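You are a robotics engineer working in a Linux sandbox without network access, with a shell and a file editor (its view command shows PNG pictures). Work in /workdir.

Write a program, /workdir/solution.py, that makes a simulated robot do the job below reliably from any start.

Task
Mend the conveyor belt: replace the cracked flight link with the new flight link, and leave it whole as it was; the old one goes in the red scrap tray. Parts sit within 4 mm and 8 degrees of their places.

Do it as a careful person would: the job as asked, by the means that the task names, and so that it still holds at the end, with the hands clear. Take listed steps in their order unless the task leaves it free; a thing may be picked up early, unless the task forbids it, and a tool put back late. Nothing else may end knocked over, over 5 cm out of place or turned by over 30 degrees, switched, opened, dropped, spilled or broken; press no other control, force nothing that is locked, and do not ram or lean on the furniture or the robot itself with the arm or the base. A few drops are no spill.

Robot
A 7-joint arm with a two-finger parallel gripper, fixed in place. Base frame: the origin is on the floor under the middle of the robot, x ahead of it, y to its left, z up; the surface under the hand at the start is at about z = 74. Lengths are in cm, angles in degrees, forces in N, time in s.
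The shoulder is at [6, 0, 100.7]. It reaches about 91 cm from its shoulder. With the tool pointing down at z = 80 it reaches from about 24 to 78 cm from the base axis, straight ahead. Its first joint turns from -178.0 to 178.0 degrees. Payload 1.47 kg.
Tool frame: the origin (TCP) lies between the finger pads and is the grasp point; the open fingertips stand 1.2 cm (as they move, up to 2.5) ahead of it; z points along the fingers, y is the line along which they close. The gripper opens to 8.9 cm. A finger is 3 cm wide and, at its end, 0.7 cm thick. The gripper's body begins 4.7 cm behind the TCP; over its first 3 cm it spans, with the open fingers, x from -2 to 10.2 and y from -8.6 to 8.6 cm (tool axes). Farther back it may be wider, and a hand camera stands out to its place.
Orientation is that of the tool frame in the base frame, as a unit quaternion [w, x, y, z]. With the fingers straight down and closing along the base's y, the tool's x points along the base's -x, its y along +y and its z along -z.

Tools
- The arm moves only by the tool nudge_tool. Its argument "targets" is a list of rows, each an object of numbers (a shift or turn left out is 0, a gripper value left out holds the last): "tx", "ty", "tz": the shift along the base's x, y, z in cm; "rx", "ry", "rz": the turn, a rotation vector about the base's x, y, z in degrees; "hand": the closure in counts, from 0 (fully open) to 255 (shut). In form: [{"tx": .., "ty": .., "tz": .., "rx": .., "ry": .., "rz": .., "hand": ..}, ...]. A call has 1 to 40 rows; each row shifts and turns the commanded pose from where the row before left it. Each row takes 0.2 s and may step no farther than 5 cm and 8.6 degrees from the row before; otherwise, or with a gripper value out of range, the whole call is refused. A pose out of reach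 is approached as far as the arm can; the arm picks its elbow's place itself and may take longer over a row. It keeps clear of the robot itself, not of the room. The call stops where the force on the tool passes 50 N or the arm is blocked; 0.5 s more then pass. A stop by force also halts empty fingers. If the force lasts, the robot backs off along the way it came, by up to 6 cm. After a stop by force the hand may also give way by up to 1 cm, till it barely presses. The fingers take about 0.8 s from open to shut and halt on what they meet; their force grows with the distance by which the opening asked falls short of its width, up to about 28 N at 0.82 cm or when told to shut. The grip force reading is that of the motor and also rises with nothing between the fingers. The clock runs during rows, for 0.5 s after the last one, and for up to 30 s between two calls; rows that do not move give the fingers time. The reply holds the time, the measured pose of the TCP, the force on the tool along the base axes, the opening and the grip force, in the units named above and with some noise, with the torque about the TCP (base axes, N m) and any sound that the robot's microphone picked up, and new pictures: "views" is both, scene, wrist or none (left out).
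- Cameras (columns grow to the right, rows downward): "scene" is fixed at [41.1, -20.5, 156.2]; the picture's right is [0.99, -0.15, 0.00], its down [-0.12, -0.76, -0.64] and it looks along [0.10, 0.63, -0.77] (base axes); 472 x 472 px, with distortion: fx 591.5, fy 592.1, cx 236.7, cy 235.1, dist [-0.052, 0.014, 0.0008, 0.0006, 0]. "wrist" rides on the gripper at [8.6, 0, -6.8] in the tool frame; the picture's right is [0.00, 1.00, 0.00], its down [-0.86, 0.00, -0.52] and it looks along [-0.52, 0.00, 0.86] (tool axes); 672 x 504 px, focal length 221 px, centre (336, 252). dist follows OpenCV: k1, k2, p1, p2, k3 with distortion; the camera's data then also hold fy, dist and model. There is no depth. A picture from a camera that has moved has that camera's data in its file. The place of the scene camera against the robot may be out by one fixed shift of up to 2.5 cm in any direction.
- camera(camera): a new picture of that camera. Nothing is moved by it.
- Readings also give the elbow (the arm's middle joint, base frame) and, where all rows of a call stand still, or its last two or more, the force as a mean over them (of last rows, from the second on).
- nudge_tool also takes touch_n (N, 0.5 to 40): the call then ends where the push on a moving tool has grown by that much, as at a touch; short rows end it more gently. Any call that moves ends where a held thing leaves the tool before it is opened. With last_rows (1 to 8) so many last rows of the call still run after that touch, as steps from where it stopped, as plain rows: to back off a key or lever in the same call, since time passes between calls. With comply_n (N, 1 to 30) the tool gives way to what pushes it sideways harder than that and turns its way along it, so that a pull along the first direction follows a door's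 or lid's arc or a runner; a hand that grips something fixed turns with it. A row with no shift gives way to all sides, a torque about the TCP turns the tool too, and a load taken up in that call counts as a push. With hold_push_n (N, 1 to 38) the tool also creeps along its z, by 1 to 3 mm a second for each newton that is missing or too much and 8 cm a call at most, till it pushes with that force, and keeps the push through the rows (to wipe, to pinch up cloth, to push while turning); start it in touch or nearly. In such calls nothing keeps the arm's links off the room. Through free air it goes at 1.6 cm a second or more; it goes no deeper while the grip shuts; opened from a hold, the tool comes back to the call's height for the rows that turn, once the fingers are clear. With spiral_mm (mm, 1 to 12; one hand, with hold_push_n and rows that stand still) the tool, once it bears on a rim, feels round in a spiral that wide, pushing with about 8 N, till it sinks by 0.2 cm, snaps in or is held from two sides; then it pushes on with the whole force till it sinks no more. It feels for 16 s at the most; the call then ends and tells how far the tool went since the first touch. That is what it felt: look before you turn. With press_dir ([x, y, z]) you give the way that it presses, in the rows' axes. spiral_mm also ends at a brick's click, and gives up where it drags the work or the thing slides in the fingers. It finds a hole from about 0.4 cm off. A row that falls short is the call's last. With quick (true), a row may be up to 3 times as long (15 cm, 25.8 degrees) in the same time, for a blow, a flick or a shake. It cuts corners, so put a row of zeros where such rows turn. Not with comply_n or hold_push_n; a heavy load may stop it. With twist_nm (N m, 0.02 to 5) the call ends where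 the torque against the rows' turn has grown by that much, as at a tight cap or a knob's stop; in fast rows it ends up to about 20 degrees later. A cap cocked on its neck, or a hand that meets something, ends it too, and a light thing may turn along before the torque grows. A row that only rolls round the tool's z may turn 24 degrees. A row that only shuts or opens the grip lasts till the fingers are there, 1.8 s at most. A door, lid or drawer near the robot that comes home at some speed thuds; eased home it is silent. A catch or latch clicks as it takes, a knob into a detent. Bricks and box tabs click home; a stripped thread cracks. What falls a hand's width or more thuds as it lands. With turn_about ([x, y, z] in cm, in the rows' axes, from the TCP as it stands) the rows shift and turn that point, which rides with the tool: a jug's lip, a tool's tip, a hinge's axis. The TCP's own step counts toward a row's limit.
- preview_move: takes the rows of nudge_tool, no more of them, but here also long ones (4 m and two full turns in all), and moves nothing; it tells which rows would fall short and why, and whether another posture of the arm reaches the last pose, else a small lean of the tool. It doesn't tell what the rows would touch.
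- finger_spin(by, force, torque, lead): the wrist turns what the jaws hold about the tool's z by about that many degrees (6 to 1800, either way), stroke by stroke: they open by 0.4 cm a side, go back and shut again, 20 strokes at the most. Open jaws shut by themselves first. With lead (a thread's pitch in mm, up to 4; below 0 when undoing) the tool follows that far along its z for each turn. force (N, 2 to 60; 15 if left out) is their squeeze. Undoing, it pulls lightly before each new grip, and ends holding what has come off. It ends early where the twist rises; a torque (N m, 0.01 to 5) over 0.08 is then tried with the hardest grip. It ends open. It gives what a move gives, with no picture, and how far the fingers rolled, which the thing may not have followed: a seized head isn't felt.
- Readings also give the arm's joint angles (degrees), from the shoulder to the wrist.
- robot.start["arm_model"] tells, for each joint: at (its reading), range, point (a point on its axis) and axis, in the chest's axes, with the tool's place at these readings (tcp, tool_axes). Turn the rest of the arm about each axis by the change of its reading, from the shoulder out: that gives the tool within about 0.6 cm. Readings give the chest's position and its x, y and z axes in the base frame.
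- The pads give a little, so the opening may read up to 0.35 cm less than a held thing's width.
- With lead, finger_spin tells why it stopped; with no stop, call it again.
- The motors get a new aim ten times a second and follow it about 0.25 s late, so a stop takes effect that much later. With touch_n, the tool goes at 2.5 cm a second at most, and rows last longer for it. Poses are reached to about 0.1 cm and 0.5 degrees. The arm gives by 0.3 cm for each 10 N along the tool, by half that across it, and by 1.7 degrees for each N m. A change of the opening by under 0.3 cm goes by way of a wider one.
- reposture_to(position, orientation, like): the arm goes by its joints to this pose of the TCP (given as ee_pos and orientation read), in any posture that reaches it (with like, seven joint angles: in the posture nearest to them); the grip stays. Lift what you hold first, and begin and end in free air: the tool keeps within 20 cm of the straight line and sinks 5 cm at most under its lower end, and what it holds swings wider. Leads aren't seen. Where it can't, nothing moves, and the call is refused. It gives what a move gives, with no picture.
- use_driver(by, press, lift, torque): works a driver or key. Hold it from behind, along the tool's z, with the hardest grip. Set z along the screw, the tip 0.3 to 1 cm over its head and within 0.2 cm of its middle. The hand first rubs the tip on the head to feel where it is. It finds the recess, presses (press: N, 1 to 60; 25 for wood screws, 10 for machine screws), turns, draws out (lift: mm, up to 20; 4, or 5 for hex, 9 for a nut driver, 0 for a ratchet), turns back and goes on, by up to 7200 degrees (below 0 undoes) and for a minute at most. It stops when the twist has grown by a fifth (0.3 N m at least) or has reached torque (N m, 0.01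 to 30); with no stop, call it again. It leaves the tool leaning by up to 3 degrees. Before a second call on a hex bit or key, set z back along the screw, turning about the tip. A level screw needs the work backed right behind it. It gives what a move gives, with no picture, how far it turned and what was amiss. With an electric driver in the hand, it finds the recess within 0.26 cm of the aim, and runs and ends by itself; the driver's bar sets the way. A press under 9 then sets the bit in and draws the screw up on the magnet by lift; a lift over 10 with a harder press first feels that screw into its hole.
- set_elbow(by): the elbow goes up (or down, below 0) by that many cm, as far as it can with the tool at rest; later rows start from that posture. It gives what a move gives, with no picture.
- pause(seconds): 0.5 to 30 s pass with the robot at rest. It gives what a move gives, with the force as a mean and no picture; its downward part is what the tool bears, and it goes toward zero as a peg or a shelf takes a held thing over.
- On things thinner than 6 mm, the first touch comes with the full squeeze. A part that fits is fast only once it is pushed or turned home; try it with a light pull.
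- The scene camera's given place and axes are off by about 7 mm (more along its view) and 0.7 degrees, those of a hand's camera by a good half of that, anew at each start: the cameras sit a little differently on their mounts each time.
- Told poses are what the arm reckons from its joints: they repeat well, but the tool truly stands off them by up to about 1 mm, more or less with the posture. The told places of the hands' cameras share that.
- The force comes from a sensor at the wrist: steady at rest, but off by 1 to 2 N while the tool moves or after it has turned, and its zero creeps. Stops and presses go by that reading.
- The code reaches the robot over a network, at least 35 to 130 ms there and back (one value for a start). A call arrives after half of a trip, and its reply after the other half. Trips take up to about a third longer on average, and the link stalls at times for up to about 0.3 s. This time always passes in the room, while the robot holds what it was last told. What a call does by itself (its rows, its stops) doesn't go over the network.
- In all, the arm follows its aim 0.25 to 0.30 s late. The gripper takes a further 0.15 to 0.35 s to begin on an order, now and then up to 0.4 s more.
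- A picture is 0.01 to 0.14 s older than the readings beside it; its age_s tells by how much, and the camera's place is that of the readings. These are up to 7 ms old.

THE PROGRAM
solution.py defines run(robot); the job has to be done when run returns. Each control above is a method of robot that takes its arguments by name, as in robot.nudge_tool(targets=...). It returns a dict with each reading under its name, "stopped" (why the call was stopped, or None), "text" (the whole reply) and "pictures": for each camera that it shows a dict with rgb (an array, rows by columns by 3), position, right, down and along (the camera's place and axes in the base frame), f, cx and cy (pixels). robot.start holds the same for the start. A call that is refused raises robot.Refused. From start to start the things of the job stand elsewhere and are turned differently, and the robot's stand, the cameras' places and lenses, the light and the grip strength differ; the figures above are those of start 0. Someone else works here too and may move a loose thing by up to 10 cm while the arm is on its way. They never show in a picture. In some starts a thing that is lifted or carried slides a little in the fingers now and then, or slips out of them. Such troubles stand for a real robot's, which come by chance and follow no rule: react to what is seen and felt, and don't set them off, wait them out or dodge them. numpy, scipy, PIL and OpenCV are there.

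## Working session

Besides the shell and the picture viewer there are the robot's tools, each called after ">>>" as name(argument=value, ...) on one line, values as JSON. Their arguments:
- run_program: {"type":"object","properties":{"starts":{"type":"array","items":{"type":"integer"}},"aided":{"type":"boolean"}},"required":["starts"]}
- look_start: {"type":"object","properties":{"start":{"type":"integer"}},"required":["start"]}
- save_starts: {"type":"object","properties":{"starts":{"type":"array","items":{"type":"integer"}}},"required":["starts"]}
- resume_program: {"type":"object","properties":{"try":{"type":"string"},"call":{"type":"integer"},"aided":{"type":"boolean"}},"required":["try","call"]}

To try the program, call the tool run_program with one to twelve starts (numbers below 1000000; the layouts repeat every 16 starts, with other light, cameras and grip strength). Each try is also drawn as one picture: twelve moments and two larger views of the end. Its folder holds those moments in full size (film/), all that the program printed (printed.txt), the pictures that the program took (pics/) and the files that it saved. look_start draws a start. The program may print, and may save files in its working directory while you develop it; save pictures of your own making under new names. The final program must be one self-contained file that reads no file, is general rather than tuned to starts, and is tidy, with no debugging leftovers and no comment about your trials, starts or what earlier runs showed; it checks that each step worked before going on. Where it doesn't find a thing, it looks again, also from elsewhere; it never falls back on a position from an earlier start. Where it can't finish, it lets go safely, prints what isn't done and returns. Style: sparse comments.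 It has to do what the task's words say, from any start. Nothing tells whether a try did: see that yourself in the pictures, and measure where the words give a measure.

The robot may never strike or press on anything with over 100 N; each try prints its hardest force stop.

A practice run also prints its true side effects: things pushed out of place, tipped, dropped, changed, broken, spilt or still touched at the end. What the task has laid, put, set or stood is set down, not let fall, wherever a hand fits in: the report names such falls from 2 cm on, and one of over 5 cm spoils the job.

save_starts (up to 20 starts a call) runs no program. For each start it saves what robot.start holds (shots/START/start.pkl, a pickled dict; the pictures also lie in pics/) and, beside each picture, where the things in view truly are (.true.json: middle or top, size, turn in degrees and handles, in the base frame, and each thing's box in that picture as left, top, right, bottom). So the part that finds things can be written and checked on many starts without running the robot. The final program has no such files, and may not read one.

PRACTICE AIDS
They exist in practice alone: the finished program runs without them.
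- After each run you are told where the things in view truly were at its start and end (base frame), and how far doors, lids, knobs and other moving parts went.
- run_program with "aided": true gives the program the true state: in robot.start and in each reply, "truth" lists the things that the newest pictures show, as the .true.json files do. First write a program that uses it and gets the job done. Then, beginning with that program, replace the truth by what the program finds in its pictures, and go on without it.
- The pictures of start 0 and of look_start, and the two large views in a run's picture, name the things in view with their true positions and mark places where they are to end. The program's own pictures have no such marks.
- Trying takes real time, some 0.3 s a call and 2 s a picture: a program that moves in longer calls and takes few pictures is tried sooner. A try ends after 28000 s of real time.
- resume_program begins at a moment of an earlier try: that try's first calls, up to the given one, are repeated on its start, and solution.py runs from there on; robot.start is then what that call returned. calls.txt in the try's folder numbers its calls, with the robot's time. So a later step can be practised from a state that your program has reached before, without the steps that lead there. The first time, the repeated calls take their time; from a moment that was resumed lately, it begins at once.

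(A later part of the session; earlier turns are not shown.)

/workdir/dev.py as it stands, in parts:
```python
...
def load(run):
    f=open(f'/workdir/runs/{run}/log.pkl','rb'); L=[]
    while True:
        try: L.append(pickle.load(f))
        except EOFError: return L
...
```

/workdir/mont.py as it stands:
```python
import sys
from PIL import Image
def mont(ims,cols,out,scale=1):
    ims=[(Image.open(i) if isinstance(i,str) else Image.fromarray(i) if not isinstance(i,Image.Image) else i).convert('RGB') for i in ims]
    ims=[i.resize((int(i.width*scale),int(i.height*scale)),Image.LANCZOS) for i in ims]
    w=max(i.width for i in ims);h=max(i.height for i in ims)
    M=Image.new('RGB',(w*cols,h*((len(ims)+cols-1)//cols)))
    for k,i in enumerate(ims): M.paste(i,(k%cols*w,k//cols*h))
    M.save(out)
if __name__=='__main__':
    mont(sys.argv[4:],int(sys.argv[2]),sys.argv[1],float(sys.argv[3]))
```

```bash
cd /workdir && cat src/c_arm.py src/d_bench.py
```

```text
# The arm

WIDE_OPEN = 8.9
ROW_KEYS = ("tx", "ty", "tz", "rx", "ry", "rz")
# Fingers down and closing along x, with the hand's camera toward +y.
FINGERS_DOWN = np.array([[0.0, 1, 0], [1, 0, 0], [0, 0, -1]])


class Trouble(Exception):
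    """A step that can't be done."""


def downward(x, y, z, pitch=0.0, roll=0.0):
    """A tool pose; with pitch, the fingers point toward +y."""
    return Pose((x, y, z), turn(Y, roll) @ turn(X, pitch) @ FINGERS_DOWN)


def closure(gap):
    return round(255 * (1 - gap / WIDE_OPEN))


class Arm:
    def __init__(self, robot):
        self.robot = robot
        self.reading = robot.start
        self.mounts = {"wrist": Mount(), "scene": Mount()}
        self.first_view = self.view_of(robot.start["pictures"]["scene"], "scene")
        model = robot.start["arm_model"]
        shoulder, elbow, wrist, flange = np.array(model["point"])[[1, 3, 5, 6]]
        self.shoulder = shoulder + robot.start["chest position"]
        self.length = np.linalg.norm(elbow - shoulder) + np.linalg.norm(wrist - elbow)
        hand, along = model["tcp"] - wrist, unit(model["tcp"] - flange)
        self.hand_length = hand @ along
        self.hand_offset = np.linalg.norm(np.cross(hand, along))

    @property
    def pose(self):
        w, x, y, z = self.reading["orientation"]
        return Pose(self.reading["ee_pos"], Rotation.from_quat([x, y, z, w]).as_matrix())

    @property
    def gap(self):
        return self.reading["finger_gap"]

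    def azimuth(self, point):
        return heading(point - self.shoulder)

    def reaches(self, pose, spare=1.2):
        x, y, z = pose.inverse @ self.shoulder
        stretch = np.hypot(np.hypot(x, y) - self.hand_offset, z + self.hand_length)
        return stretch < self.length - spare

    def wrist_turn(self, pose):
        """Roughly where the last joint stands at this pose."""
        return wrap(self.azimuth(pose.p) - heading(pose.R[:, 0]))

    def leaned_to_reach(self, pose):
        """The pose, with the fingers pointing as far outward as it takes to get there."""
        axis = unit(np.cross(pose.p - self.shoulder, Z))
        for lean in range(0, 51, 2):
            leaned = turn_about(pose.p, axis, lean) @ pose
            if self.reaches(leaned):
                return leaned
        while not self.reaches(leaned):
            leaned += np.cross(axis, Z)
        return leaned

    def view_of(self, picture, camera):
        return View(picture, self.mounts[camera], [Body(hand_shape(self.gap, 0.2), self.pose)])

    def look(self, camera="wrist"):
        return self.view_of(self.robot.camera(camera=camera)["pictures"][camera], camera)

    def _path(self, goals, step):
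        """Poses a row apart; the wrist turns the way that keeps it within its range."""
        path = [self.pose]
        wrist = self.reading["joint angles"][6]
        wrist += wrap(self.wrist_turn(self.pose) - wrist)
        for goal in goals:
            start = path[-1]
            spin = wrap(heading(goal.R[:, 0]) - heading(start.R[:, 0]))
            wrist += wrap(self.azimuth(goal.p) - self.azimuth(start.p)) - spin
            if abs(wrist) > 186:
                spin, wrist = spin + 360 * np.sign(wrist), wrap(wrist)
            lean = rotation_vector(turn(Z, -spin) @ goal.R @ start.R.T)
            count = int(np.ceil(max(np.linalg.norm(goal.p - start.p) / step,
                                    (abs(spin) + np.linalg.norm(lean)) / 8, 1)))
            path += [Pose(start.p + share * (goal.p - start.p),
                          turn(Z, share * spin) @ turn(lean, share) @ start.R)
                     for share in np.arange(1, count + 1) / count]
        return path[1:]

    def _rows(self, path):
        """Rows count in hundredths, so each makes up for the rounding of the one before."""
        aim = self.pose
        for pose in path:
            row = np.r_[pose.p - aim.p, rotation_vector(pose.R @ aim.R.T)].round(2)
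            aim = Pose(aim.p + row[:3], turn(row[3:], 1) @ aim.R)
            yield dict(zip(ROW_KEYS, row.tolist()))

    def move(self, *goals, step=3.0, gap=None, touch=None):
        """Goes through the poses. False if a touch or a stop ended the move early."""
        path = self._path(goals, step)
        options = {} if touch is None else {"touch_n": touch}
        while path:
            part, path = path[:39], path[39:]
            rows = [*self._rows(part), {}]
            if gap is not None:
                rows[0]["hand"] = closure(gap)
            self.reading = self.robot.nudge_tool(targets=rows, **options)
            if self.reading["stopped"] or not self.pose.near(part[-1], 0.6, 2.5):
                return False
        return True

    def go(self, *goals, **options):
        """Like move, but the arm has to arrive."""
        arrived = self.move(*goals, **options)
        if not arrived and not self.reading["stopped"] and self.pose.near(goals[-1], 3, 10):
            arrived = self.move(goals[-1], **options)
        if not arrived:
            raise Trouble(self.reading["stopped"] or "a place is out of reach")

    def unwind(self, goal):
        """Goes to a pose in free air and ends with the elbow up."""
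        x, y, z, w = Rotation.from_matrix(goal.R).as_quat().tolist()
        like = [self.azimuth(goal.p), 20, 0, 100, 0, 60, self.wrist_turn(goal)]
        try:
            self.reading = self.robot.reposture_to(position=goal.p.tolist(),
                                                   orientation=[w, x, y, z], like=like)
        except self.robot.Refused:
            self.go(goal)

    def grip(self, gap=0.0):
        self.reading = self.robot.nudge_tool(targets=[{"hand": closure(gap)}, {}, {}, {}])


# Finding and handling things

FLIGHT_GRIP = downward(0, 0, 4.8)
ROD_GRIP = downward(0, -1.8, 1.85)
BACK = Pose((0, 0, -4))
EMPTY_HEIGHT = 13.5
ROD_CARRY = 6.4
LINK_CARRY = 6.3
LEAST_GAP = 0.35
TOUCH_OVERRUN = 0.12
ON_ITS_BASE = (1, 1, 0.03, 0.2, 0.2, 10)
ANY_WAY = (1, 1, 1, 10, 10, 10)


def link_grasps():
    """Cost, how the link tips as the fingers shut, and the tool's pose on the link."""
    for flip, shift, pitch, roll in product((0, 180), (0, -2, 2), range(-40, 41, 8),
                                            range(-36, 37, 6)):
        tipped = turn_about((np.sign(roll) * PITCH / 2, 0, KNUCKLE), Y, roll)
        tipped -= X * (tipped @ (0, 0, 4))[0]
        grip = downward(0, shift, FLIGHT_GRIP.p[2] + 0.015 * abs(pitch), pitch)
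        cost = 1.5 * abs(roll) + 0.5 * abs(pitch) + 8 * abs(shift) + 0.1 * flip
        yield cost, tipped, flat(0, 0, 0, flip) @ grip
    for side, flip, shift, pitch in product((-1, 1), (0, 180), (0, -2.4, 2.4), (0, -25, 25)):
        edge = Pose((side * 3.3, shift, KNUCKLE), turn(Y, side * 90) @ turn(Z, flip))
        cost = 60 + 0.5 * abs(pitch) + 4 * abs(shift) + 0.01 * flip
        yield cost, Pose(), edge @ downward(0, 0, 0, pitch)


def rod_grasps():
    for y, z, pitch, roll in product((-1.8, -2.3, -0.7, 5), (1.85, 2), range(-30, 31, 10),
                                     range(-30, 31, 15)):
        grip = turn_about(y * Y, X, pitch) @ downward(0, y, z)
        cost = 6 * abs(y - ROD_GRIP.p[1]) + z + abs(pitch) + 0.5 * abs(roll)
        yield cost, Pose(R=turn(Y, roll)), grip


def unrolled(pose):
    """The pose of a rod, turned about its axis so that x is level."""
    along = pose.R[:, 1]
    across = unit(np.cross(along, Z))
    return Pose(pose.p, np.column_stack([across, along, np.cross(across, along)]))


class Workplace:
    """Knows where the things on the bench are, and takes them up and sets them down."""

    def __init__(self, robot):
        self.arm = Arm(robot)
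        self.level = TABLE_Z
        self.held = self.grip = None
        self.bed = Body(BED, None)
        self.tray = Body(TRAY, None, "scrap tray")
        self.rest = Body(REST, None, "rod rest")
        self.rods = {k: Body(ROD, None, "hinge rod") for k in (-3, -1, 1, 3)}
        self.flats = {k: Body(FLAT_LINK, None) for k in (-2, -1, 1, 2)}
        self.old = Body(OLD_LINK, None, "cracked link")
        self.new = Body(NEW_LINK, None, "new link")

    @property
    def belt(self):
        return self.bed.pose

    def others(self, body=None):
        bodies = (self.bed, self.tray, self.rest, *self.rods.values(), *self.flats.values(),
                  self.old, self.new)
        return [other for other in bodies if other is not body and other.pose]

    def look(self):
        if self.held:
            self.held.pose = self.arm.pose @ self.grip.inverse
        return self.arm.look()

    def spot_belt(self):
        arm, foot = self.arm, self.level + BED_HEIGHT
        start = arm.pose
        for swing in (0, 25, -25, 50, -50, -90):
            arm.go(turn_about(arm.shoulder, Z, swing) @ start)
            for camera in ("scene", "wrist"):
                pose = find_standing(arm.look(camera), CHAIN, foot)
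                if pose:
                    arm.unwind(arm.leaned_to_reach(pose @ downward(0, -13, 19, 15)))
                    pose = find_standing(arm.look(), CHAIN, foot)
                    if pose:
                        return pose
        raise Trouble("the belt isn't to be seen")

    def measure_belt(self):
        """Finds the belt and how the hand's camera sits, from five views and a touch."""
        arm, mount = self.arm, self.arm.mounts["wrist"]
        belt = Body(BELT, self.spot_belt())
        sightings = [(arm.look(), belt)]
        for yaw, *place in ((60, -4, 11, 10), (-60, -4, 11, 10), (0, -10, 8, 25), (0, -5, 10, 0)):
            arm.go(arm.leaned_to_reach(belt.pose @ flat(0, 0, 0, yaw) @ downward(0, *place)))
            sightings.append((arm.look(), belt))
        freedom = {mount: (0.5, 0.5, 1, 1, 1, 1), belt: (1, 1, 0.5, 0, 0, 2)}
        if fit(sightings, freedom, searches=(10, 6, 3, 2)) < 0.55:
            raise Trouble("the belt doesn't look as it should")

        top = belt.pose @ downward(PITCH, -4, 2 * KNUCKLE + fingertip(0) - TOUCH_OVERRUN)
        arm.go(top + 5 * Z, top + 1.5 * Z, gap=0)
        if arm.move(top - Z, step=0.1, touch=1.5):
            raise Trouble("the belt isn't to be felt")
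        belt.pose += Z * (arm.pose.p[2] - top.p[2])
        share = fit(sightings, {**freedom, belt: (1, 1, 0, 0, 0, 2)})
        print('belt', ps(belt.pose), round(share, 2), ps(mount.pose, 0))  # DEV
        return belt

    def survey(self):
        arm, belt = self.arm, self.measure_belt()
        self.bed.pose = self.old.pose = belt.pose
        self.level = belt.pose.p[2] - BED_HEIGHT
        for k, link in self.flats.items():
            link.pose = belt.pose @ flat(k * PITCH, 0, 0)
        for k, rod in self.rods.items():
            rod.pose = belt.pose @ flat(k * PITCH / 2, -HALF_WIDTH, ROD_Z)

        scene = arm.first_view
        seen = find_standing(scene, CHAIN, belt.pose.p[2])
        if seen:
            scene.mount.pose += (belt.pose.p - seen.p) @ scene.pose.R
            fit([(scene, belt)], {scene.mount: (2, 2, 3, 1, 1, 1)})
        print('scene', ps(scene.mount.pose, 0))  # DEV
        for body in (self.tray, self.rest, self.new):
            body.pose = find_standing(scene, body.shape, self.level, [belt])
            if not body.pose:
                self.search(body)
            self.settle(body)

    def settle(self, body):
        """Of the poses that look alike, keeps the plain one."""
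        pose = body.pose
        if body.shape is ROD:
            body.pose = unrolled(pose)
        elif body in (self.tray, self.rest):
            turned = 180 * (pose.R[:, 1] @ self.belt.R[:, 1] < 0)
            body.pose = flat(*pose.p[:2], self.level, pose.yaw + turned)
        elif pose.tilt < 4 and abs(pose.p[2] - self.level) < 0.4:
            body.pose = flat(*pose.p[:2], self.level, pose.yaw)

    def adopt(self, body, guesses, views, freedom, least):
        """Takes the guess that fits the views best as the body's pose, if it fits well enough."""
        best, score = None, least
        for guess in guesses:
            trial = Body(body.shape, guess)
            rating = match(views, trial, freedom, self.others(body))
            if rating > score:
                best, score = trial.pose, rating
        print('adopt', body.name, sorted(DBG[-len(guesses):], key=lambda d: d[1] - d[0])[:3], best and ps(best))  # DEV
        if best:
            body.pose = best
            if body is not self.held:
                self.settle(body)
        return best is not None

    def track(self, body):
        return self.adopt(body, [body.pose], [self.look()], ON_ITS_BASE, 0.38)

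    def search(self, body):
        """Looks for a thing from above: where it last was, then along the bench."""
        stations = [(x, -7, 24, 20) for x in (-25, 0, 25)]
        guesses = []
        if body.pose:
            stations.insert(0, ((self.belt.inverse @ body.pose.p)[0], -12, 17, 15))
            guesses = [body.pose @ flat(0, y, 0) for y in (0, -1.5, 1.5)]
        for x, *rest in stations:
            views = []
            for shift in (-11, 0, 11):
                self.travel(self.arm.leaned_to_reach(self.belt @ downward(x + shift, *rest)),
                            gap=None if self.held else WIDE_OPEN)
                views.append(self.look())
            rough = rough_poses(views, body.shape, self.level, self.others(body))
            if self.adopt(body, guesses + rough, views, ANY_WAY, 0.45):
                return
        raise Trouble(f"the {body.name} isn't to be seen")

    def travel(self, goal, height=EMPTY_HEIGHT, **options):
        """Goes up, across and down, and turns only well in front of the leaflet."""
        arm, ends = self.arm, []
        for pose in (arm.pose, goal):
            raised = pose + Z * max(0, self.level + height - pose.p[2])
            behind = max(0, (self.belt.inverse @ pose.p)[1] - 1)
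            ends.append((raised, raised - behind * self.belt.R[:, 1]))
        arm.go(*ends[0], *ends[1][::-1], goal, **options)

    def approach(self, body, hover, **options):
        """Goes to hover() and looks, till the thing is seen to be under the hand."""
        for _ in range(5):
            self.travel(hover(), **options)
            if not self.track(body):
                self.search(body)
            elif hover().near(self.arm.pose, 2.5, 12):
                return
        raise Trouble(f"the {body.name} isn't where it was seen")

    def intrusion(self, pose, gap, obstacles):
        """How deep the hand would reach into the bench or these things."""
        points = pose @ hand_shape(gap).samples[:, 0]
        leaflet = Body(LEAFLET_ROOM, self.belt @ flat(0, 0, 0, 90))
        low = points[points[:, 2] <= max(self.level + 10, points[:, 2].min())]
        return max(self.level + 0.1 - low[:, 2].min(), 0.3 * leaflet.depth(points),
                   *(body.depth(low) for body in obstacles))

    def choose_grasp(self, body, gap):
        """The tool's pose for the plainest grasp that has room, and its pose on the thing."""
        options = []
        grasps = rod_grasps() if body.shape is ROD else link_grasps()
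        for cost, tipped, grip in sorted(grasps, key=lambda option: option[0]):
            grasp = body.pose @ tipped @ grip
            if grasp.tilt > 125 and self.arm.reaches(grasp) and self.arm.reaches(grasp @ BACK):
                intrusion = self.intrusion(grasp, gap, self.others(body))
                options.append((intrusion + 0.003 * cost, grasp, grip))
                if intrusion < 0.05 or len(options) > 150:
                    break
        if not options:
            raise Trouble(f"the {body.name} is out of reach")
        return min(options, key=lambda option: option[0])[1:]

    def take(self, body):
        arm, gap = self.arm, 2.4 if body.shape is ROD else 3.6
        self.approach(body, lambda: self.choose_grasp(body, gap)[0] @ BACK + Z, gap=gap)
        grasp, grip = self.choose_grasp(body, gap)
        print('grasp', body.name, ps(body.pose.inverse @ grasp @ Pose(R=FINGERS_DOWN), 0))  # DEV
        arm.go(grasp @ BACK)
        arm.move(grasp @ Pose((0, 0, -3.3)), grasp, step=0.5, touch=4)
        if not arm.pose.near(grasp, 0.5, 3):
            raise Trouble(f"something is in the way of the {body.name}")
        arm.grip()
        if not LEAST_GAP < arm.gap < 2.1:
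            raise Trouble(f"the fingers missed the {body.name}")
        self.held, self.grip = body, grip

    def seen_grip(self):
        """The tool's pose on the held thing, as the hand's camera shows it."""
        arm, body, view = self.arm, self.held, self.look()
        if arm.gap < LEAST_GAP:
            raise Trouble(f"the {body.name} has slipped out")
        if body.shape is ROD:
            slides = [turn_about(1.85 * Z, Y, droop) for droop in (0, 7, -7, -14, -24)]
            freedom = (0.1, 1, 0.3, 5, 0, 0.3)
        else:
            slides = [Pose((x, 0, z)) for x in (0, -0.6, 0.6) for z in (0, 0.7, 1.4)]
            slides += [turn_about(Z, Y, swing) + 0.4 * Z for swing in (-16, -8, 8, 16)]
            freedom = (0.5, 1, 1, 5, 0.5, 0.5)
        guesses = [arm.pose @ slide @ self.grip.inverse for slide in slides]
        if not self.adopt(body, guesses, [view], freedom, 0.3):
            raise Trouble(f"the {body.name} sits askew in the fingers")
        print('held', ps(body.pose.inverse @ arm.pose @ Pose(R=FINGERS_DOWN), 0))  # DEV
        return body.pose.inverse @ arm.pose

    def release(self, play=1.2):
        arm = self.arm
        if self.held:
            self.held.pose, self.held = arm.pose @ self.grip.inverse, None
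        arm.grip(min(arm.gap + play, WIDE_OPEN))
        arm.move(arm.pose @ BACK, step=1.5)

    def let_go(self):
        """Sets down whatever the hand holds, right below it, and draws back."""
        arm = self.arm
        if self.held and arm.gap > LEAST_GAP:
            arm.move(arm.pose - Z * (arm.pose.p[2] - self.level - 2), step=0.3, touch=2.5)
        self.release()

    def stand_afresh(self):
        """Stands the held link on free bench where it can be taken straight from above."""
        def room(pose):
            return -max(body.depth(pose.p) for body in others)

        def suits(spot):
            tools = spot @ leaning @ self.grip, spot @ FLIGHT_GRIP
            return room(spot) > 8 and all(
                arm.reaches(tool, 2) and self.intrusion(tool, 3.6, others) < 0.05 for tool in tools)

        arm, link, others = self.arm, self.held, self.others(self.held)
        here = arm.pose @ self.grip.inverse
        fingers = self.grip.R[:, 2]
        leaning = Pose(R=turn(unit(np.cross(Z, fingers)), max(0, angle_between(fingers, -Z) - 42)))
        leaning -= Z * (leaning @ link.shape.corners)[:, 2].min()
        spots = [flat(*self.belt @ (x, y, -BED_HEIGHT), here.yaw + yaw)
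                 for yaw in (0, 90, -90, 180) for x in range(-42, 20, 3) for y in range(-18, 1, 3)]
        spots.sort(key=lambda spot: np.linalg.norm(spot.p - here.p)
                   + 0.03 * abs(wrap(spot.yaw - here.yaw)))
        spot = next(filter(suits, spots), None)
        if not spot:
            raise Trouble("there is no free place on the bench")
        print('spot', ps(spot))  # DEV
        goal = spot @ leaning @ self.grip
        clear = min(room(Pose(p)) for p in np.linspace(here.p, spot.p, 8)) > 7
        lift = Z * (2 if clear else LINK_CARRY)
        raised = arm.pose + np.maximum(lift + Z * (self.level - link.corners[:, 2].min()), 0)
        arm.go(raised, raised + (spot.p - here.p) * (1, 1, 0), goal + lift, goal + 1.5 * Z, step=2)
        arm.move(goal - 0.8 * Z, step=0.25, touch=2)
        self.release(3)
```

```bash
cd /workdir && cat src/e_job.py spy.py dev.py sub.py
```

```text
# The job

TRIES = 5
# Where to feel for a hole that isn't met at once: sideways and upward.
PROBES = ((0, 0), (0, 0.3), (0, -0.3), (0.3, 0), (-0.3, 0), (0, 0.6))


class Repair(Workplace):
    def measure_links(self, *more):
        """Looks at the links on the bed, which shift a little as they are worked on."""
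        self.travel(self.belt @ downward(0, -4, 9), gap=WIDE_OPEN)
        view, bodies = self.look(), [*self.flats.values(), *more]
        share = fit([(view, body) for body in bodies],
                    {body: (0.3, 0.3, 0, 0, 0, 2) for body in bodies}, self.others(), (8, 4, 2))
        print('links', round(share, 2), *[np.r_[(self.belt.inverse @ b.pose).p[:2], (self.belt.inverse @ b.pose).yaw].round(2) for b in bodies])  # DEV
        if share < 0.6:
            raise Trouble("the links don't lie as they should")
        return view

    def hinge(self, side):
        """The pose of a rod that is home in the left (-1) or right (1) hinge of the middle link."""
        mouth = self.flats[side].pose @ (-side * PITCH / 2, -HALF_WIDTH, KNUCKLE)
        if side < 0 and self.new.pose.near(self.belt, 1, 8):
            mouth = self.new.pose @ (-PITCH / 2, -HALF_WIDTH, KNUCKLE)
        return Pose(mouth, self.belt.R)

    def stickout(self, side):
        """How far a rod stands out of its hinge, or None if it isn't in there."""
        rod = self.rods[side]
        pose = self.arm.pose @ self.grip.inverse if rod is self.held else rod.pose
        x, y, z = self.hinge(side).inverse @ pose.p
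        in_line = np.hypot(x, z) < 0.6 - 0.08 * y and pose.R[:, 1] @ self.belt.R[:, 1] > 0.98
        return -y if in_line and -SHAFT_LENGTH < y < 1 else None

    def settle(self, body):
        super().settle(body)
        for side in (-1, 1):
            stickout = self.stickout(side) if body is self.rods[side] else None
            if stickout is not None and stickout < 5:
                body.pose = self.hinge(side) @ flat(0, -max(stickout, 0), ROD_Z - KNUCKLE)

    def groove(self, side):
        return self.rest.pose @ flat(side * GROOVE_X, -4.9, GROOVE_Z + SHAFT_RADIUS)

    def parked(self, side):
        return self.rods[side].pose.near(self.groove(side), 1.2, 5)

    def lay_on_rest(self, side):
        arm, rod = self.arm, self.rods[side]
        self.approach(self.rest, lambda: self.groove(side) @ self.grip + 2.6 * Z, height=ROD_CARRY)
        seen = self.seen_grip()
        if not seen.near(self.grip, 0.8, 8):
            self.grip = seen
        goal = self.groove(side) @ self.grip
        arm.move(goal + 2.3 * Z, goal, step=0.3, touch=3)
        if arm.gap < LEAST_GAP:
            raise Trouble("the hinge rod has slipped out")
        self.release()
        if not (self.adopt(rod, [self.groove(side)], [self.look()], ON_ITS_BASE, 0.45)
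                and self.parked(side)):
            raise Trouble("the hinge rod doesn't lie on the rest")

    def park_rod(self, side):
        arm, out = self.arm, -self.belt.R[:, 1]
        self.take(self.rods[side])
        start, stickout = arm.pose, self.stickout(side)
        if stickout is None:
            arm.go(start + Z * max(3, self.level + 9 - start.p[2]), step=1)
        elif not arm.move(start + (SHAFT_LENGTH + 2.6 - stickout) * out, step=0.5, touch=15):
            self.release()
            raise Trouble("the hinge rod didn't come out")
        self.lay_on_rest(side)

    def take_link(self, link):
        """Lifts a link, held upright by the middle of its flight."""
        for _ in range(3):
            self.take(link)
            self.arm.go(self.arm.pose + 2.8 * Z, step=0.5, touch=20)
            self.grip = self.seen_grip()
            if self.grip.near(FLIGHT_GRIP, 1.2, 4):
                return
            self.stand_afresh()
        raise Trouble(f"the {link.name} can't be taken upright")

    def scrapped(self):
        x, y, z = (self.tray.pose.inverse @ self.old.corners).T
        return abs(x).max() < 6.5 and abs(y).max() < 9.4 and z.min() < 1.2

    def scrap_link(self):
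        def goal():
            return arm.leaned_to_reach(self.tray.pose @ flat(-0.7, -0.7, TRAY_FLOOR) @ self.grip)

        arm = self.arm
        if self.scrapped():
            return
        self.take_link(self.old)
        arm.go(arm.pose + Z * max(0, self.level + LINK_CARRY - self.old.pose.p[2]))
        self.approach(self.tray, lambda: goal() + 4.8 * Z, height=0)
        self.grip = self.seen_grip()
        arm.move(goal() + 4.3 * Z, goal() - 0.6 * Z, step=0.3, touch=2)
        self.release()
        if not (self.track(self.old) and self.scrapped()):
            raise Trouble("the cracked link doesn't lie in the tray")

    def lower_link(self, seat):
        """Lowers the held link between its neighbours. True if it gets down to the bed."""
        def height():
            return (arm.pose @ self.grip.inverse).p[2] - seat.p[2]

        arm, goal = self.arm, seat @ self.grip
        arm.go(goal + 3.2 * Z, goal + 3.2 * Z, goal + 2.5 * Z, step=0.5)
        arm.move(goal + 2.4 * Z, goal - 0.3 * Z, step=0.15, touch=2.5)
        print('PECK', ps(seat.inverse @ arm.pose @ self.grip.inverse, 0))  # DEV
        if height() > 0.3:
            self.grip = self.seen_grip()
        if height() > 0.3:
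            # Knuckle rests on knuckle: rub round under a light push till they mesh.
            circle = [(0, 0), (0.05, 0.3), (0.15, 0), (0, -0.3), (-0.15, 0), (0, 0)]
            arm.go(*(seat @ flat(x, y, height() - 0.2) @ self.grip for x, y in circle), step=0.08)
            arm.move(seat @ self.grip - 0.3 * Z, step=0.15, touch=5)
            print('RUB', ps(seat.inverse @ arm.pose @ self.grip.inverse, 0))  # DEV
        return height() <= 0.3

    def seat_link(self):
        arm = self.arm
        if self.new.pose.near(self.belt, 0.35, 3):
            return
        if np.linalg.norm(self.new.pose.p - self.belt.p) < 16:
            self.take_link(self.new)
            self.stand_afresh()
        self.measure_links()
        left, right = (self.flats[side].pose @ (-side * PITCH / 2 * X) for side in (-1, 1))
        seat = flat(*(left + right) / 2, self.belt.yaw)
        self.take_link(self.new)
        for shift in (-0.04, 0.06, -0.14):
            self.travel(seat @ self.grip + (LINK_CARRY - BED_HEIGHT) * Z,
                        height=LINK_CARRY + self.grip.p[2])
            self.grip = self.seen_grip()
            if self.grip.near(FLIGHT_GRIP, 2, 8) and self.lower_link(seat @ flat(0, shift, 0)):
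                break
        else:
            self.stand_afresh()
            raise Trouble("the new link doesn't go between its neighbours")
        self.release()
        self.new.pose = seat
        self.check_link()

    def check_link(self):
        view = self.measure_links(self.new)
        if not (self.adopt(self.new, [self.new.pose], [view], (0.1, 0.1, 0, 0, 0, 1), 0.45)
                and self.new.pose.near(self.belt, 0.4, 3)):
            raise Trouble("the new link doesn't lie in its place")

    def enter_hinge(self, side):
        """Brings the tip of the held rod into the hinge. True if it went in."""
        def at(x, back, z):
            return self.hinge(side) @ flat(x, -SHAFT_LENGTH - back, z) @ self.grip

        arm = self.arm
        self.travel(at(0, 2.7, 2), height=ROD_CARRY)
        # Dabbing the tip on the rim of the bed lifts a drooping rod back to level.
        dab = [(0.35, z) for z in (2, 2, -0.75, -0.75, -0.75, 0)] + [(1.3, 0)]
        if not self.seen_grip().near(self.grip, 0.8, 8):
            return False
        arm.go(*(at(0, back, z) for back, z in dab), step=0.35)
        seen = self.seen_grip()
        if not seen.near(self.grip, 0.8, 5):
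            return False
        self.grip += X * seen.p[0]
        for x, z in PROBES:
            arm.go(at(x, 1.3, z), at(x, 0.7, z), step=0.3)
            if arm.move(at(x, 0.5, z), at(x, -1.3, z), step=0.3, touch=3.5):
                return True
            print('PROBE', x, z, self.stickout(side))  # DEV
        arm.go(at(0, 2.7, 0), step=0.5)
        return False

    def push_home(self, side):
        """Pushes the held rod through the knuckles, easing it round where it catches."""
        arm, hinge = self.arm, self.hinge(side)
        for x, z in PROBES:
            stickout = -(hinge.inverse @ arm.pose @ self.grip.inverse).p[1]
            aside = hinge @ flat(x / 3, 0, z / 3)
            if x or z:
                arm.go(aside @ flat(0, -stickout - 0.6, 0) @ self.grip, step=0.3)
            arm.move(aside @ flat(0, 0.2, 0) @ self.grip, step=0.35, touch=7)
            if arm.gap < LEAST_GAP:
                raise Trouble("the hinge rod has slipped out")
            print('PUSH', ps(hinge.inverse @ arm.pose @ self.grip.inverse, 0))  # DEV
            if (hinge.inverse @ arm.pose @ self.grip.inverse).p[1] > -0.2:
                return

    def thread_rod(self, side):
        arm, rod = self.arm, self.rods[side]
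        if self.stickout(side) is None and not self.parked(side):
            self.park_rod(side)
        self.take(rod)
        if self.stickout(side) is None and not self.enter_hinge(side):
            self.lay_on_rest(side)
            raise Trouble("the hinge rod didn't find its hole")
        self.push_home(side)
        if (self.stickout(side) or 0) > SHAFT_LENGTH / 2:
            arm.go(self.hinge(side) @ flat(0, -SHAFT_LENGTH - 2.7, 0) @ self.grip, step=0.5)
            self.lay_on_rest(side)
            self.check_link()
            raise Trouble("the hinge rod sticks")
        self.release()
        self.check_link()
        if not self.adopt(rod, [rod.pose], [self.look()], (0.1, 1, 0, 0, 0, 0.5), 0.45):
            raise Trouble("the head of the hinge rod isn't to be seen")
        print('HOME', self.stickout(side))  # DEV
        if not rod.pose.near(self.hinge(side), 0.25, 4):
            raise Trouble("the hinge rod isn't home")

    def persist(self, step, body):
        """Tries a step till it holds, looking for its part anew after each mishap."""
        for attempt in range(TRIES):
            try:
                if attempt and body:
                    self.search(body)
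                return step()
            except (Trouble, self.arm.robot.Refused) as trouble:
                print('MISHAP', trouble)  # DEV
                self.let_go()
                if attempt == TRIES - 1:
                    raise


def run(robot):
    job = Repair(robot)
    steps = [
        ("find the belt and its parts", job.survey, None),
        ("draw the left hinge rod", lambda: job.park_rod(-1), job.rods[-1]),
        ("draw the right hinge rod", lambda: job.park_rod(1), job.rods[1]),
        ("put the cracked link in the scrap tray", job.scrap_link, job.old),
        ("set the new link in the belt", job.seat_link, job.new),
        ("push the right hinge rod home", lambda: job.thread_rod(1), job.rods[1]),
        ("push the left hinge rod home", lambda: job.thread_rod(-1), job.rods[-1]),
    ]
    try:
        while steps:
            print('STEP', steps[0][0])  # DEV
            job.persist(*steps[0][1:])
            del steps[0]
        print("The belt is mended.")
    except (Trouble, robot.Refused) as trouble:
        print(f"Stopped: {trouble}. Not done: {'; '.join(name for name, *_ in steps)}.")
    job.arm.move(job.arm.pose + 8 * Z)
import pickle as _pk, time as _tm
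SLIP,MAXSLIP,SEED,WHICH=globals().get("CFG",(0,0,0,(0,9)))
class Spy:
    def __init__(s,r):
        s.r=r; s.start=r.start; s.Refused=r.Refused; s.n=0; s.last=r.start; s.f=open('log.pkl','wb'); s.k=0
        s.B=Pose(R=turn(Z,-45)); s.save(r.start); s.changes(r.start)
    def save(s,o):
        for c,p in (o.get('pictures') or {}).items():
            _pk.dump(dict(call=s.n,cam=c,pic=p,ee_pos=s.last['ee_pos'],orientation=s.last['orientation'],finger_gap=s.last['finger_gap'],truth=o.get('truth')),s.f); s.f.flush(); s.k+=1
    seen=[]; hand=0; rng=None; slips=0
    def slip(s,kw):
        rows=kw['targets']; was=s.hand; s.hand=rows[0].get('hand',s.hand)
        if not SLIP or was!=255 or s.hand!=255 or s.last['finger_gap']<.4 or s.slips>=MAXSLIP: return
        if not WHICH[0]<s.last['finger_gap']<WHICH[1]: return
        if s.rng is None: s.rng=np.random.default_rng(int(np.asarray(s.start['pictures']['scene']['rgb']).sum())+SEED)
        d=np.linalg.norm([[r.get(k,0) for k in ('tx','ty','tz')] for r in rows],axis=1)
        if s.rng.random()>SLIP*d.sum()/25: return
        k=int(s.rng.choice(len(rows),p=d/d.sum())); k=max(0,k-2); s.slips+=1
        rows=[dict(r) for r in rows[:k+6]]; rows[k]['hand']=closure(s.last['finger_gap']+.5)
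        s.r.nudge_tool(**{**kw,'targets':rows}); s.n+=1
        o=s.r.nudge_tool(targets=[{'hand':255},{},{}]); o['stopped']='the held thing left the tool' if o['finger_gap']<.3 else None
        print('INJECT',k,len(d),o['finger_gap']); return o
    def changes(s,o):
        out=[]
        for t in o.get('truth') or []:
            if 'centre' not in t: continue
            key=(t['name'],t['centre'],t['yaw'],t['tilt'])
            if key not in s.seen:
                s.seen.append(key); out.append(f"{t['name'][:5]}{(s.B.inverse@t['centre']).round(2).tolist()}y{t['yaw']+45:.0f}t{t['tilt']}")
        return ' '.join(out) if s.n>10 else ''
    def __getattr__(s,name):
        def call(**kw):
            o=s.slip(kw) if name=='nudge_tool' else None
            if o is None: o=getattr(s.r,name)(**kw)
            s.n+=1
            if 'ee_pos' in o: s.last=o
            s.save(o)
            if name=='camera':
                print(f'  #{s.n} pic {s.k-1}',kw['camera'],s.changes(o))
            else:
                ex={k:v for k,v in o.items() if k not in('stopped','text','t','ee_pos','orientation','wrist_force','ft_torque','finger_gap','grasp_force','joint angles','elbow',"joints allow a turn about the tool's z of",'chest position','chest axes','truth','pictures','mean force') and not k.startswith('stopped in')}
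                print(f"  #{s.n} t{o['t']}",(s.B.inverse@o['ee_pos']).round(2).tolist(),'F',(np.array(o['wrist_force'])@s.B.R).round(1).tolist(),'g',o['finger_gap'],'J',[round(j) for j in o['joint angles']],(o['stopped'] or '')[:60],ex or '')
            return o
        return call
_run=run
def run(robot):
    global SPY
    np.set_printoptions(suppress=True,precision=2,linewidth=200)
    SPY=Spy(robot)
    try: _run(SPY)
    finally: print(' '*2500)
def ps(p,rel=True):
    p=SPY.B.inverse@p if rel else p
    return f"{p.p.round(2)} {rotation_vector(p.R).round(2)}"
import glob,pickle,json,time
exec(''.join(open(f).read() for f in sorted(glob.glob('/workdir/src/[a-y]_*.py'))))
from mont import mont
np.set_printoptions(suppress=True,precision=3,linewidth=200)
def toolpose(o):
    q=o['orientation']; return Pose(o['ee_pos'],Rotation.from_quat(q[1:]+q[:1]).as_matrix())
def ps(p): return f"{p.p.round(3)} {rotation_vector(p.R).round(2)}"
def overlay(view,bodies,others=(),k=3,crop=True,search=2,gamma=1):
    im=cv2.resize((255*(view.rgb/255)**gamma).astype(np.uint8),None,fx=k,fy=k,interpolation=cv2.INTER_CUBIC); P=[]
    for b in bodies:
        e=Edges(view,b,list(others)+list(bodies),search)
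        if not len(e.local): continue
        px=view.project(b.pose@e.local); P.append(px)
        for p,er,w in zip(px,e.errors(),e.weight):
            c=(255,255,0) if abs(er)<.4 and w>.1 else (255,0,0) if w>.1 else (255,0,255)
            cv2.circle(im,tuple(np.round(((p+.5)*k-.5)*16).astype(int)),16,c,-1,cv2.LINE_AA,4)
    if crop and P:
        P=np.vstack(P); a=np.maximum((P.min(0)-10)*k,0).astype(int); b=((P.max(0)+10)*k).astype(int)
        im=im[a[1]:b[1],a[0]:b[0]]
    return im
def truth(i):
    T={}
    for f in ('scene','wrist'):
        for t in json.load(open(f'/workdir/shots/{i}/pics/000_{f}.true.json'))['things']: T[t['name']]=t
    Bf=flat(0,0,0,-45); c=np.round(Bf.inverse@T['cracked flight link']['centre']); belt=Bf@flat(c[0],c[1],77)
    n=T['new flight link']
    return dict(belt=belt,rest=belt@flat(-17,-16,-3),tray=belt@flat(29,-5,-3),new=flat(*n['centre'][:2],74,n['yaw']))
def err(b,t,sym=360):
    if b is None: return 'NONE'
    d=t.inverse@(b.pose if hasattr(b,'pose') else b); return f"{d.p.round(2)} {(d.yaw+sym/2)%sym-sym/2:.2f}"
def load(run):
    f=open(f'/workdir/runs/{run}/log.pkl','rb'); L=[]
    while True:
        try: L.append(pickle.load(f))
        except EOFError: return L
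def mk(o,m): return View(o['pic'],m,[Body(hand_shape(o["finger_gap"],0.2),toolpose(o))])
import re
def mounts(run):
    t=open(f'/workdir/runs/{run}/printed.txt').read(); out=[]
    def P(a,b): return Pose(np.array(a.split(),float),turn(np.array(b.split(),float),1))
    b=re.findall(r'\[([^\]]*)\]',re.search(r'^belt .*',t,re.M).group(0)); s=re.findall(r'\[([^\]]*)\]',re.search(r'^scene .*',t,re.M).group(0))
    w,c=Mount(),Mount(); w.pose=P(*b[2:4]); c.pose=P(*s[:2])
    return flat(0,0,0,-45)@P(*b[:2]),dict(wrist=w,scene=c)
BF=flat(0,0,0,-45)
def sub(f,a,b):
    s=open(f).read(); assert a in s,a; open(f,'w').write(s.replace(a,b))
A,B,C,D,J=('/workdir/src/'+n+'.py' for n in ('a_geom','b_vision','c_arm','d_bench','e_job'))
```

```bash
cd /workdir && grep -nE "STEP|MISHAP|INJECT" runs/013_start22/printed.txt; awk '/STEP put the cracked/,0' runs/013_start22/printed.txt | sed -E 's/ +/ /g' | cut -c1-190 | head -90
```

```text
1:STEP find the belt and its parts
19:STEP draw the left hinge rod
28:INJECT 3 11 0.0
30:MISHAP the held thing left the tool
54:INJECT 0 8 0.0
56:MISHAP the held thing left the tool
92:STEP draw the right hinge rod
100:INJECT 13 31 0.0
104:MISHAP the hinge rod didn't come out
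133:STEP put the cracked link in the scrap tray
146:INJECT 0 15 0.0
148:MISHAP the held thing left the tool
159:MISHAP a place is out of reach
170:MISHAP a place is out of reach
181:MISHAP a place is out of reach
192:MISHAP a place is out of reach
STEP put the cracked link in the scrap tray
 #102 t194.9 [-0.07, 55.8, 86.7] F [-0.1, -0.1, -0.1] g 3.56 J [103, 28, -59, 113, 29, 56, -16] 
 #103 pic 35 wrist 
adopt cracked link [(0.88, 0.0)] [ 0.02 55.83 76.93] [-0.07 0.13 -0.77]
grasp cracked link [-0. -0. 4.8] [0. 0. 0.]
 #104 t196.3 [0.08, 55.9, 85.78] F [-0.1, 0.2, 0.1] g 3.56 J [102, 29, -58, 113, 30, 54, -16] 
 #105 t199.0 [0.03, 55.8, 81.68] F [-0.2, -0.2, 0.0] g 3.56 J [98, 32, -53, 115, 34, 50, -18] 
 #106 t201.0 [0.02, 55.81, 81.69] F [-0.0, 0.1, 0.2] g 0.81 J [98, 32, -53, 115, 34, 50, -18] 
 #107 t203.1 [-0.06, 55.8, 84.52] F [0.0, 0.0, -1.0] g 0.81 J [101, 30, -57, 114, 32, 53, -16] 
 #108 pic 36 wrist crack[-0.07, 55.93, 82.5]y-1t0
adopt cracked link [(0.58, 0.0), (0.58, 0.0), (0.58, 0.0)] [-0.03 55.81 79.77] [-0.71 0.23 -0.94]
held [-0.05 -0.07 4.75] [ 0.76 -0.12 0.25]
 #109 t204.8 [-0.01, 55.78, 84.95] F [0.2, 0.1, -1.0] g 0.81 J [101, 29, -57, 114, 31, 53, -16] 
INJECT 0 15 0.0
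 #111 t208.7 [11.2, 53.54, 84.54] F [0.3, 0.0, -0.1] g 0.0 J [93, 27, -60, 119, 31, 51, -30] the held thing left the tool 
MISHAP the held thing left the tool
 #112 t210.8 [11.2, 53.54, 84.54] F [0.3, -0.1, -0.1] g 1.19 J [93, 27, -60, 119, 31, 51, -30] 
 #113 t212.2 [11.21, 53.47, 88.57] F [0.1, 0.2, -0.3] g 1.19 J [96, 22, -64, 117, 25, 55, -26] 
 #114 t216.0 [0.25, 43.9, 93.92] F [0.1, 0.4, 0.0] g 8.88 J [170, 40, -123, 145, 44, 51, -27] 
 #115 pic 37 wrist flat [-5.02, 56.07, 77.9]y0t0 flat [5.09, 56.0, 77.9]y0t0 white[7.57, 54.94, 77.8]y0t90 crack[0.14, 56.0, 79.7]y0t0
 #116 t218.6 [11.25, 43.93, 93.97] F [-0.0, 0.3, 0.0] g 8.88 J [154, 37, -125, 144, 45, 52, -44] 
 #117 pic 38 wrist 
 #118 t221.2 [22.18, 43.88, 93.95] F [0.3, 0.1, 0.3] g 8.88 J [141, 23, -126, 138, 37, 48, -53] 
 #119 pic 39 wrist 
adopt cracked link [(0.34, 0.04), (0.31, 0.07), (0.26, 0.06)] None
 #120 t229.1 [-7.0, 46.39, 97.49] F [0.2, 0.2, 0.0] g 8.88 J [127, 110, -132, 132, 91, 121, -38] {'out of reach, approached as far as the arm can': "row 13 (row 13: the arm would meet the ro
MISHAP a place is out of reach
 #121 t230.6 [-6.94, 46.39, 97.48] F [0.4, 0.5, -0.1] g 8.88 J [127, 110, -132, 132, 91, 121, -38] 
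 #122 t232.0 [-6.87, 45.16, 101.27] F [0.2, 0.6, 0.1] g 8.88 J [124, 106, -138, 129, 87, 125, -40] 
 #123 t234.5 [0.16, 43.88, 93.98] F [0.1, 0.6, -0.1] g 8.88 J [130, 105, -124, 140, 86, 114, -50] 
 #124 pic 40 wrist 
 #125 t237.1 [11.23, 43.9, 93.9] F [0.1, -0.1, -0.2] g 8.88 J [117, 94, -120, 140, 84, 107, -66] 
 #126 pic 41 wrist 
 #127 t239.7 [22.25, 43.91, 93.97] F [-0.0, 0.4, 0.1] g 8.88 J [98, 86, -117, 133, 84, 104, -79] 
 #128 pic 42 wrist 
adopt cracked link [(0.38, 0.04), (0.35, 0.03), (0.3, 0.06)] None
 #129 t246.9 [-7.06, 46.42, 97.52] F [0.5, 0.5, 0.0] g 8.88 J [127, 110, -132, 132, 91, 121, -38] {'out of reach, approached as far as the arm can': "row 13 (row 13: the arm would meet the r
MISHAP a place is out of reach
 #130 t248.3 [-7.02, 46.42, 97.51] F [0.4, 0.1, 0.1] g 8.88 J [127, 110, -132, 132, 92, 121, -38] 
 #131 t249.8 [-7.05, 45.21, 101.26] F [0.3, 0.0, -0.4] g 8.88 J [124, 107, -138, 129, 87, 125, -40] 
 #132 t252.2 [0.2, 43.91, 93.99] F [0.2, 0.2, -0.2] g 8.88 J [129, 105, -124, 140, 86, 114, -50] 
 #133 pic 43 wrist 
 #134 t254.8 [11.24, 43.91, 93.91] F [0.2, 0.2, -0.2] g 8.88 J [116, 95, -121, 139, 84, 108, -66] 
 #135 pic 44 wrist 
 #136 t257.4 [22.26, 43.85, 94.03] F [0.2, 0.4, 0.2] g 8.88 J [98, 86, -117, 133, 84, 105, -79] 
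 #137 pic 45 wrist 
adopt cracked link [(0.4, 0.04), (0.28, 0.07), (0.23, 0.03)] None
 #138 t264.6 [-7.06, 46.41, 97.45] F [0.3, 0.3, 0.0] g 8.88 J [127, 110, -132, 132, 92, 122, -38] {'out of reach, approached as far as the arm can': "row 13 (row 13: the arm would meet the r
MISHAP a place is out of reach
 #139 t266.1 [-7.06, 46.41, 97.45] F [0.4, 0.2, -0.1] g 8.88 J [127, 110, -132, 132, 92, 122, -38] 
 #140 t267.5 [-7.08, 45.19, 101.29] F [0.4, 0.4, 0.3] g 8.88 J [126, 105, -137, 129, 86, 123, -39] 
 #141 t270.0 [0.22, 43.93, 93.92] F [0.2, 0.5, -0.2] g 8.88 J [130, 104, -123, 140, 86, 113, -50] 
 #142 pic 46 wrist 
 #143 t272.6 [11.24, 43.88, 93.92] F [0.2, 0.4, -0.3] g 8.88 J [118, 93, -120, 140, 83, 106, -66] 
 #144 pic 47 wrist 
 #145 t275.2 [22.25, 43.9, 93.99] F [-0.0, 0.1, -0.3] g 8.88 J [99, 85, -116, 133, 83, 104, -79] 
 #146 pic 48 wrist 
adopt cracked link [(0.35, 0.04), (0.34, 0.08), (0.28, 0.03)] None
 #147 t282.3 [-7.3, 46.44, 97.55] F [0.4, -0.1, -0.1] g 8.88 J [127, 110, -133, 132, 92, 122, -38] {'out of reach, approached as far as the arm can': "row 13 (row 13: the arm would meet the 
MISHAP a place is out of reach
 #148 t283.8 [-7.25, 46.44, 97.54] F [0.4, 0.3, -0.1] g 8.88 J [127, 110, -133, 132, 92, 122, -38] 
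 #149 t285.2 [-7.29, 45.25, 101.36] F [0.4, 0.4, -0.2] g 8.88 J [125, 106, -138, 129, 87, 124, -39] 
Stopped: a place is out of reach. Not done: put the cracked link in the scrap tray; set the new link in the belt; push the right hinge rod home; push the left hinge rod home.
 #150 t286.7 [-7.27, 45.2, 109.33] F [0.3, 0.1, -0.4] g 8.88 J [117, 96, -146, 117, 82, 130, -41] 
 
```

```bash
cd /workdir && grep -m1 "out of reach" runs/013_start22/printed.txt | cut -c1-500; grep -E "^  #.* J " runs/013_start22/printed.txt | head -75 | sed -E 's/ F \[[^]]*\]//; s/ +/ /g' | cut -c1-90 | awk 'NR%2==0'; python3 - <<'E'
import pickle
s=pickle.load(open('/workdir/shots/6/start.pkl','rb'))
print(s['arm_model']); print(s['ee_pos'], s['joint angles'])
E
```

```text
  #120 t229.1 [-7.0, 46.39, 97.49] F [0.2, 0.2, 0.0] g 8.88 J [127, 110, -132, 132, 91, 121, -38]  {'out of reach, approached as far as the arm can': "row 13 (row 13: the arm would meet the robot's body; short by 2.9 cm and 0.0 degrees)"}
 #3 t5.1 [0.92, 43.06, 96.03] g 8.88 J [70, -27, -19, 147, -14, 44, 15] 
 #8 t12.3 [-3.61, 54.17, 88.01] g 8.88 J [114, 20, -60, 120, 10, 47, 64] 
 #12 t17.2 [-0.06, 51.24, 87.04] g 8.88 J [160, -26, -105, 123, -31, 54, 28] 
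 #15 t23.3 [4.89, 51.93, 81.18] g 0.0 J [163, -33, -116, 124, -41, 48, 28] stopped in row 
 #18 t28.1 [-2.55, 48.08, 83.61] g 2.4 J [160, -25, -105, 131, -33, 47, 33] 
 #20 t32.6 [-2.62, 48.12, 79.71] g 1.27 J [168, -29, -114, 132, -40, 43, 38] 
 #23 t43.6 [-19.28, 33.17, 80.39] g 0.0 J [165, -3, -82, 148, -5, 32, 42] the held thing l
 #25 t47.1 [-19.22, 33.26, 84.43] g 1.19 J [148, -15, -65, 146, -20, 42, 54] 
 #28 t52.8 [-19.3, 43.9, 93.92] g 8.88 J [141, -15, -60, 133, -31, 46, 56] 
 #32 t62.4 [-36.14, 48.92, 100.89] g 8.88 J [140, 23, -57, 98, 7, 55, 39] 
 #36 t67.6 [-14.0, 48.86, 101.0] g 8.88 J [135, -23, -58, 126, -37, 54, 51] 
 #40 t76.6 [-11.48, 33.86, 80.81] g 2.43 J [141, -20, -72, 153, -31, 38, 56] 
 #42 t81.2 [-11.5, 33.69, 76.73] g 1.27 J [165, -11, -97, 155, -24, 26, 51] 
 #45 t86.5 [-11.46, 33.6, 82.03] g 1.19 J [136, -22, -66, 154, -31, 41, 57] 
 #47 t90.8 [-22.3, 43.93, 93.91] g 8.88 J [144, -9, -61, 130, -24, 45, 53] 
 #51 t96.1 [-0.33, 43.91, 93.94] g 8.88 J [116, -41, -58, 144, -49, 55, 44] 
 #55 t106.1 [-25.11, 48.94, 100.97] g 8.88 J [146, -1, -63, 116, -17, 50, 47] 
 #59 t115.3 [-12.08, 33.86, 81.67] g 2.35 J [141, -21, -71, 152, -30, 41, 58] 
 #62 t119.3 [-11.99, 33.76, 76.71] g 2.35 J [168, -12, -100, 154, -24, 27, 52] 
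 #64 t123.6 [-12.03, 33.71, 82.95] g 1.27 J [135, -23, -64, 152, -29, 43, 57] 
 #68 t129.4 [-19.03, 33.26, 77.91] g 1.27 J [146, 8, -60, 149, 14, 27, 28] stopped in row 
 #70 t132.7 [-19.01, 33.19, 81.89] g 2.43 J [147, -8, -64, 148, -12, 35, 48] 
 #74 t138.0 [2.47, 48.03, 83.66] g 2.43 J [154, -21, -106, 132, -29, 46, 24] 
 #76 t142.7 [2.42, 48.11, 79.64] g 1.27 J [163, -26, -116, 133, -37, 41, 29] 
 #79 t150.7 [2.43, 38.94, 79.67] g 1.19 J [125, -17, -82, 152, -32, 34, 26] 
 #81 t154.0 [2.44, 38.93, 83.68] g 2.4 J [114, -25, -68, 150, -34, 45, 28] 
 #83 t158.9 [-8.65, 43.93, 93.88] g 8.88 J [116, -26, -48, 142, -34, 47, 45] 
 #87 t164.1 [13.41, 43.93, 93.9] g 8.88 J [98, -42, -61, 143, -46, 53, 21] 
 #91 t172.6 [2.36, 40.45, 83.41] g 2.4 J [118, -24, -72, 149, -35, 42, 30] 
 #93 t177.1 [2.38, 40.5, 79.44] g 1.27 J [133, -17, -89, 151, -33, 32, 27] 
 #95 t183.6 [-14.76, 33.15, 80.31] g 1.27 J [136, -10, -61, 154, -15, 32, 44] 
 #99 t189.2 [-14.93, 32.42, 77.82] g 2.43 J [140, -2, -62, 156, -6, 25, 39] 
 #102 t194.9 [-0.07, 55.8, 86.7] g 3.56 J [103, 28, -59, 113, 29, 56, -16] 
 #105 t199.0 [0.03, 55.8, 81.68] g 3.56 J [98, 32, -53, 115, 34, 50, -18] 
 #107 t203.1 [-0.06, 55.8, 84.52] g 0.81 J [101, 30, -57, 114, 32, 53, -16] 
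 #111 t208.7 [11.2, 53.54, 84.54] g 0.0 J [93, 27, -60, 119, 31, 51, -30] the held thing l
 #113 t212.2 [11.21, 53.47, 88.57] g 1.19 J [96, 22, -64, 117, 25, 55, -26] 
{'at': [91.81, -14.29, 0.56, 117.03, 0.14, 77.29, -87.65], 'range': [[-175.0, 175.0], [-116.0, 118.0], [-175.0, 175.0], [-3.0, 181.0], [-175.0, 175.0], [-95.0, 178.0], [-175.0, 175.0]], 'point': [[6.0, 0.0, 0.0], [6.0, 0.0, 0.0], [6.23, -7.23, 28.39], [6.02, -2.15, 29.69], [4.57, 32.94, 29.69], [4.57, 32.94, 29.69], [4.26, 40.53, 19.99]], 'axis': [[0.0, 0.0, 1.0], [-0.9995, -0.0316, 0.0], [0.0078, -0.2467, 0.9691], [-0.9992, -0.0412, -0.0024], [-0.0396, 0.9746, -0.2205], [-0.9992, -0.0406, 0.0], [0.0, -0.0006, -1.0]], 'slides': [False, False, False, False, False, False, False], 'tcp': [4.26, 40.52, 5.01], 'tool_axes': [[-1.0, 0.0005, 0.0], [0.0005, 1.0, -0.0006], [0.0, -0.0006, -1.0]]}
[4.25, 40.5, 105.71] [91.8, -14.3, 0.6, 117.0, 0.1, 77.3, -87.6]
```

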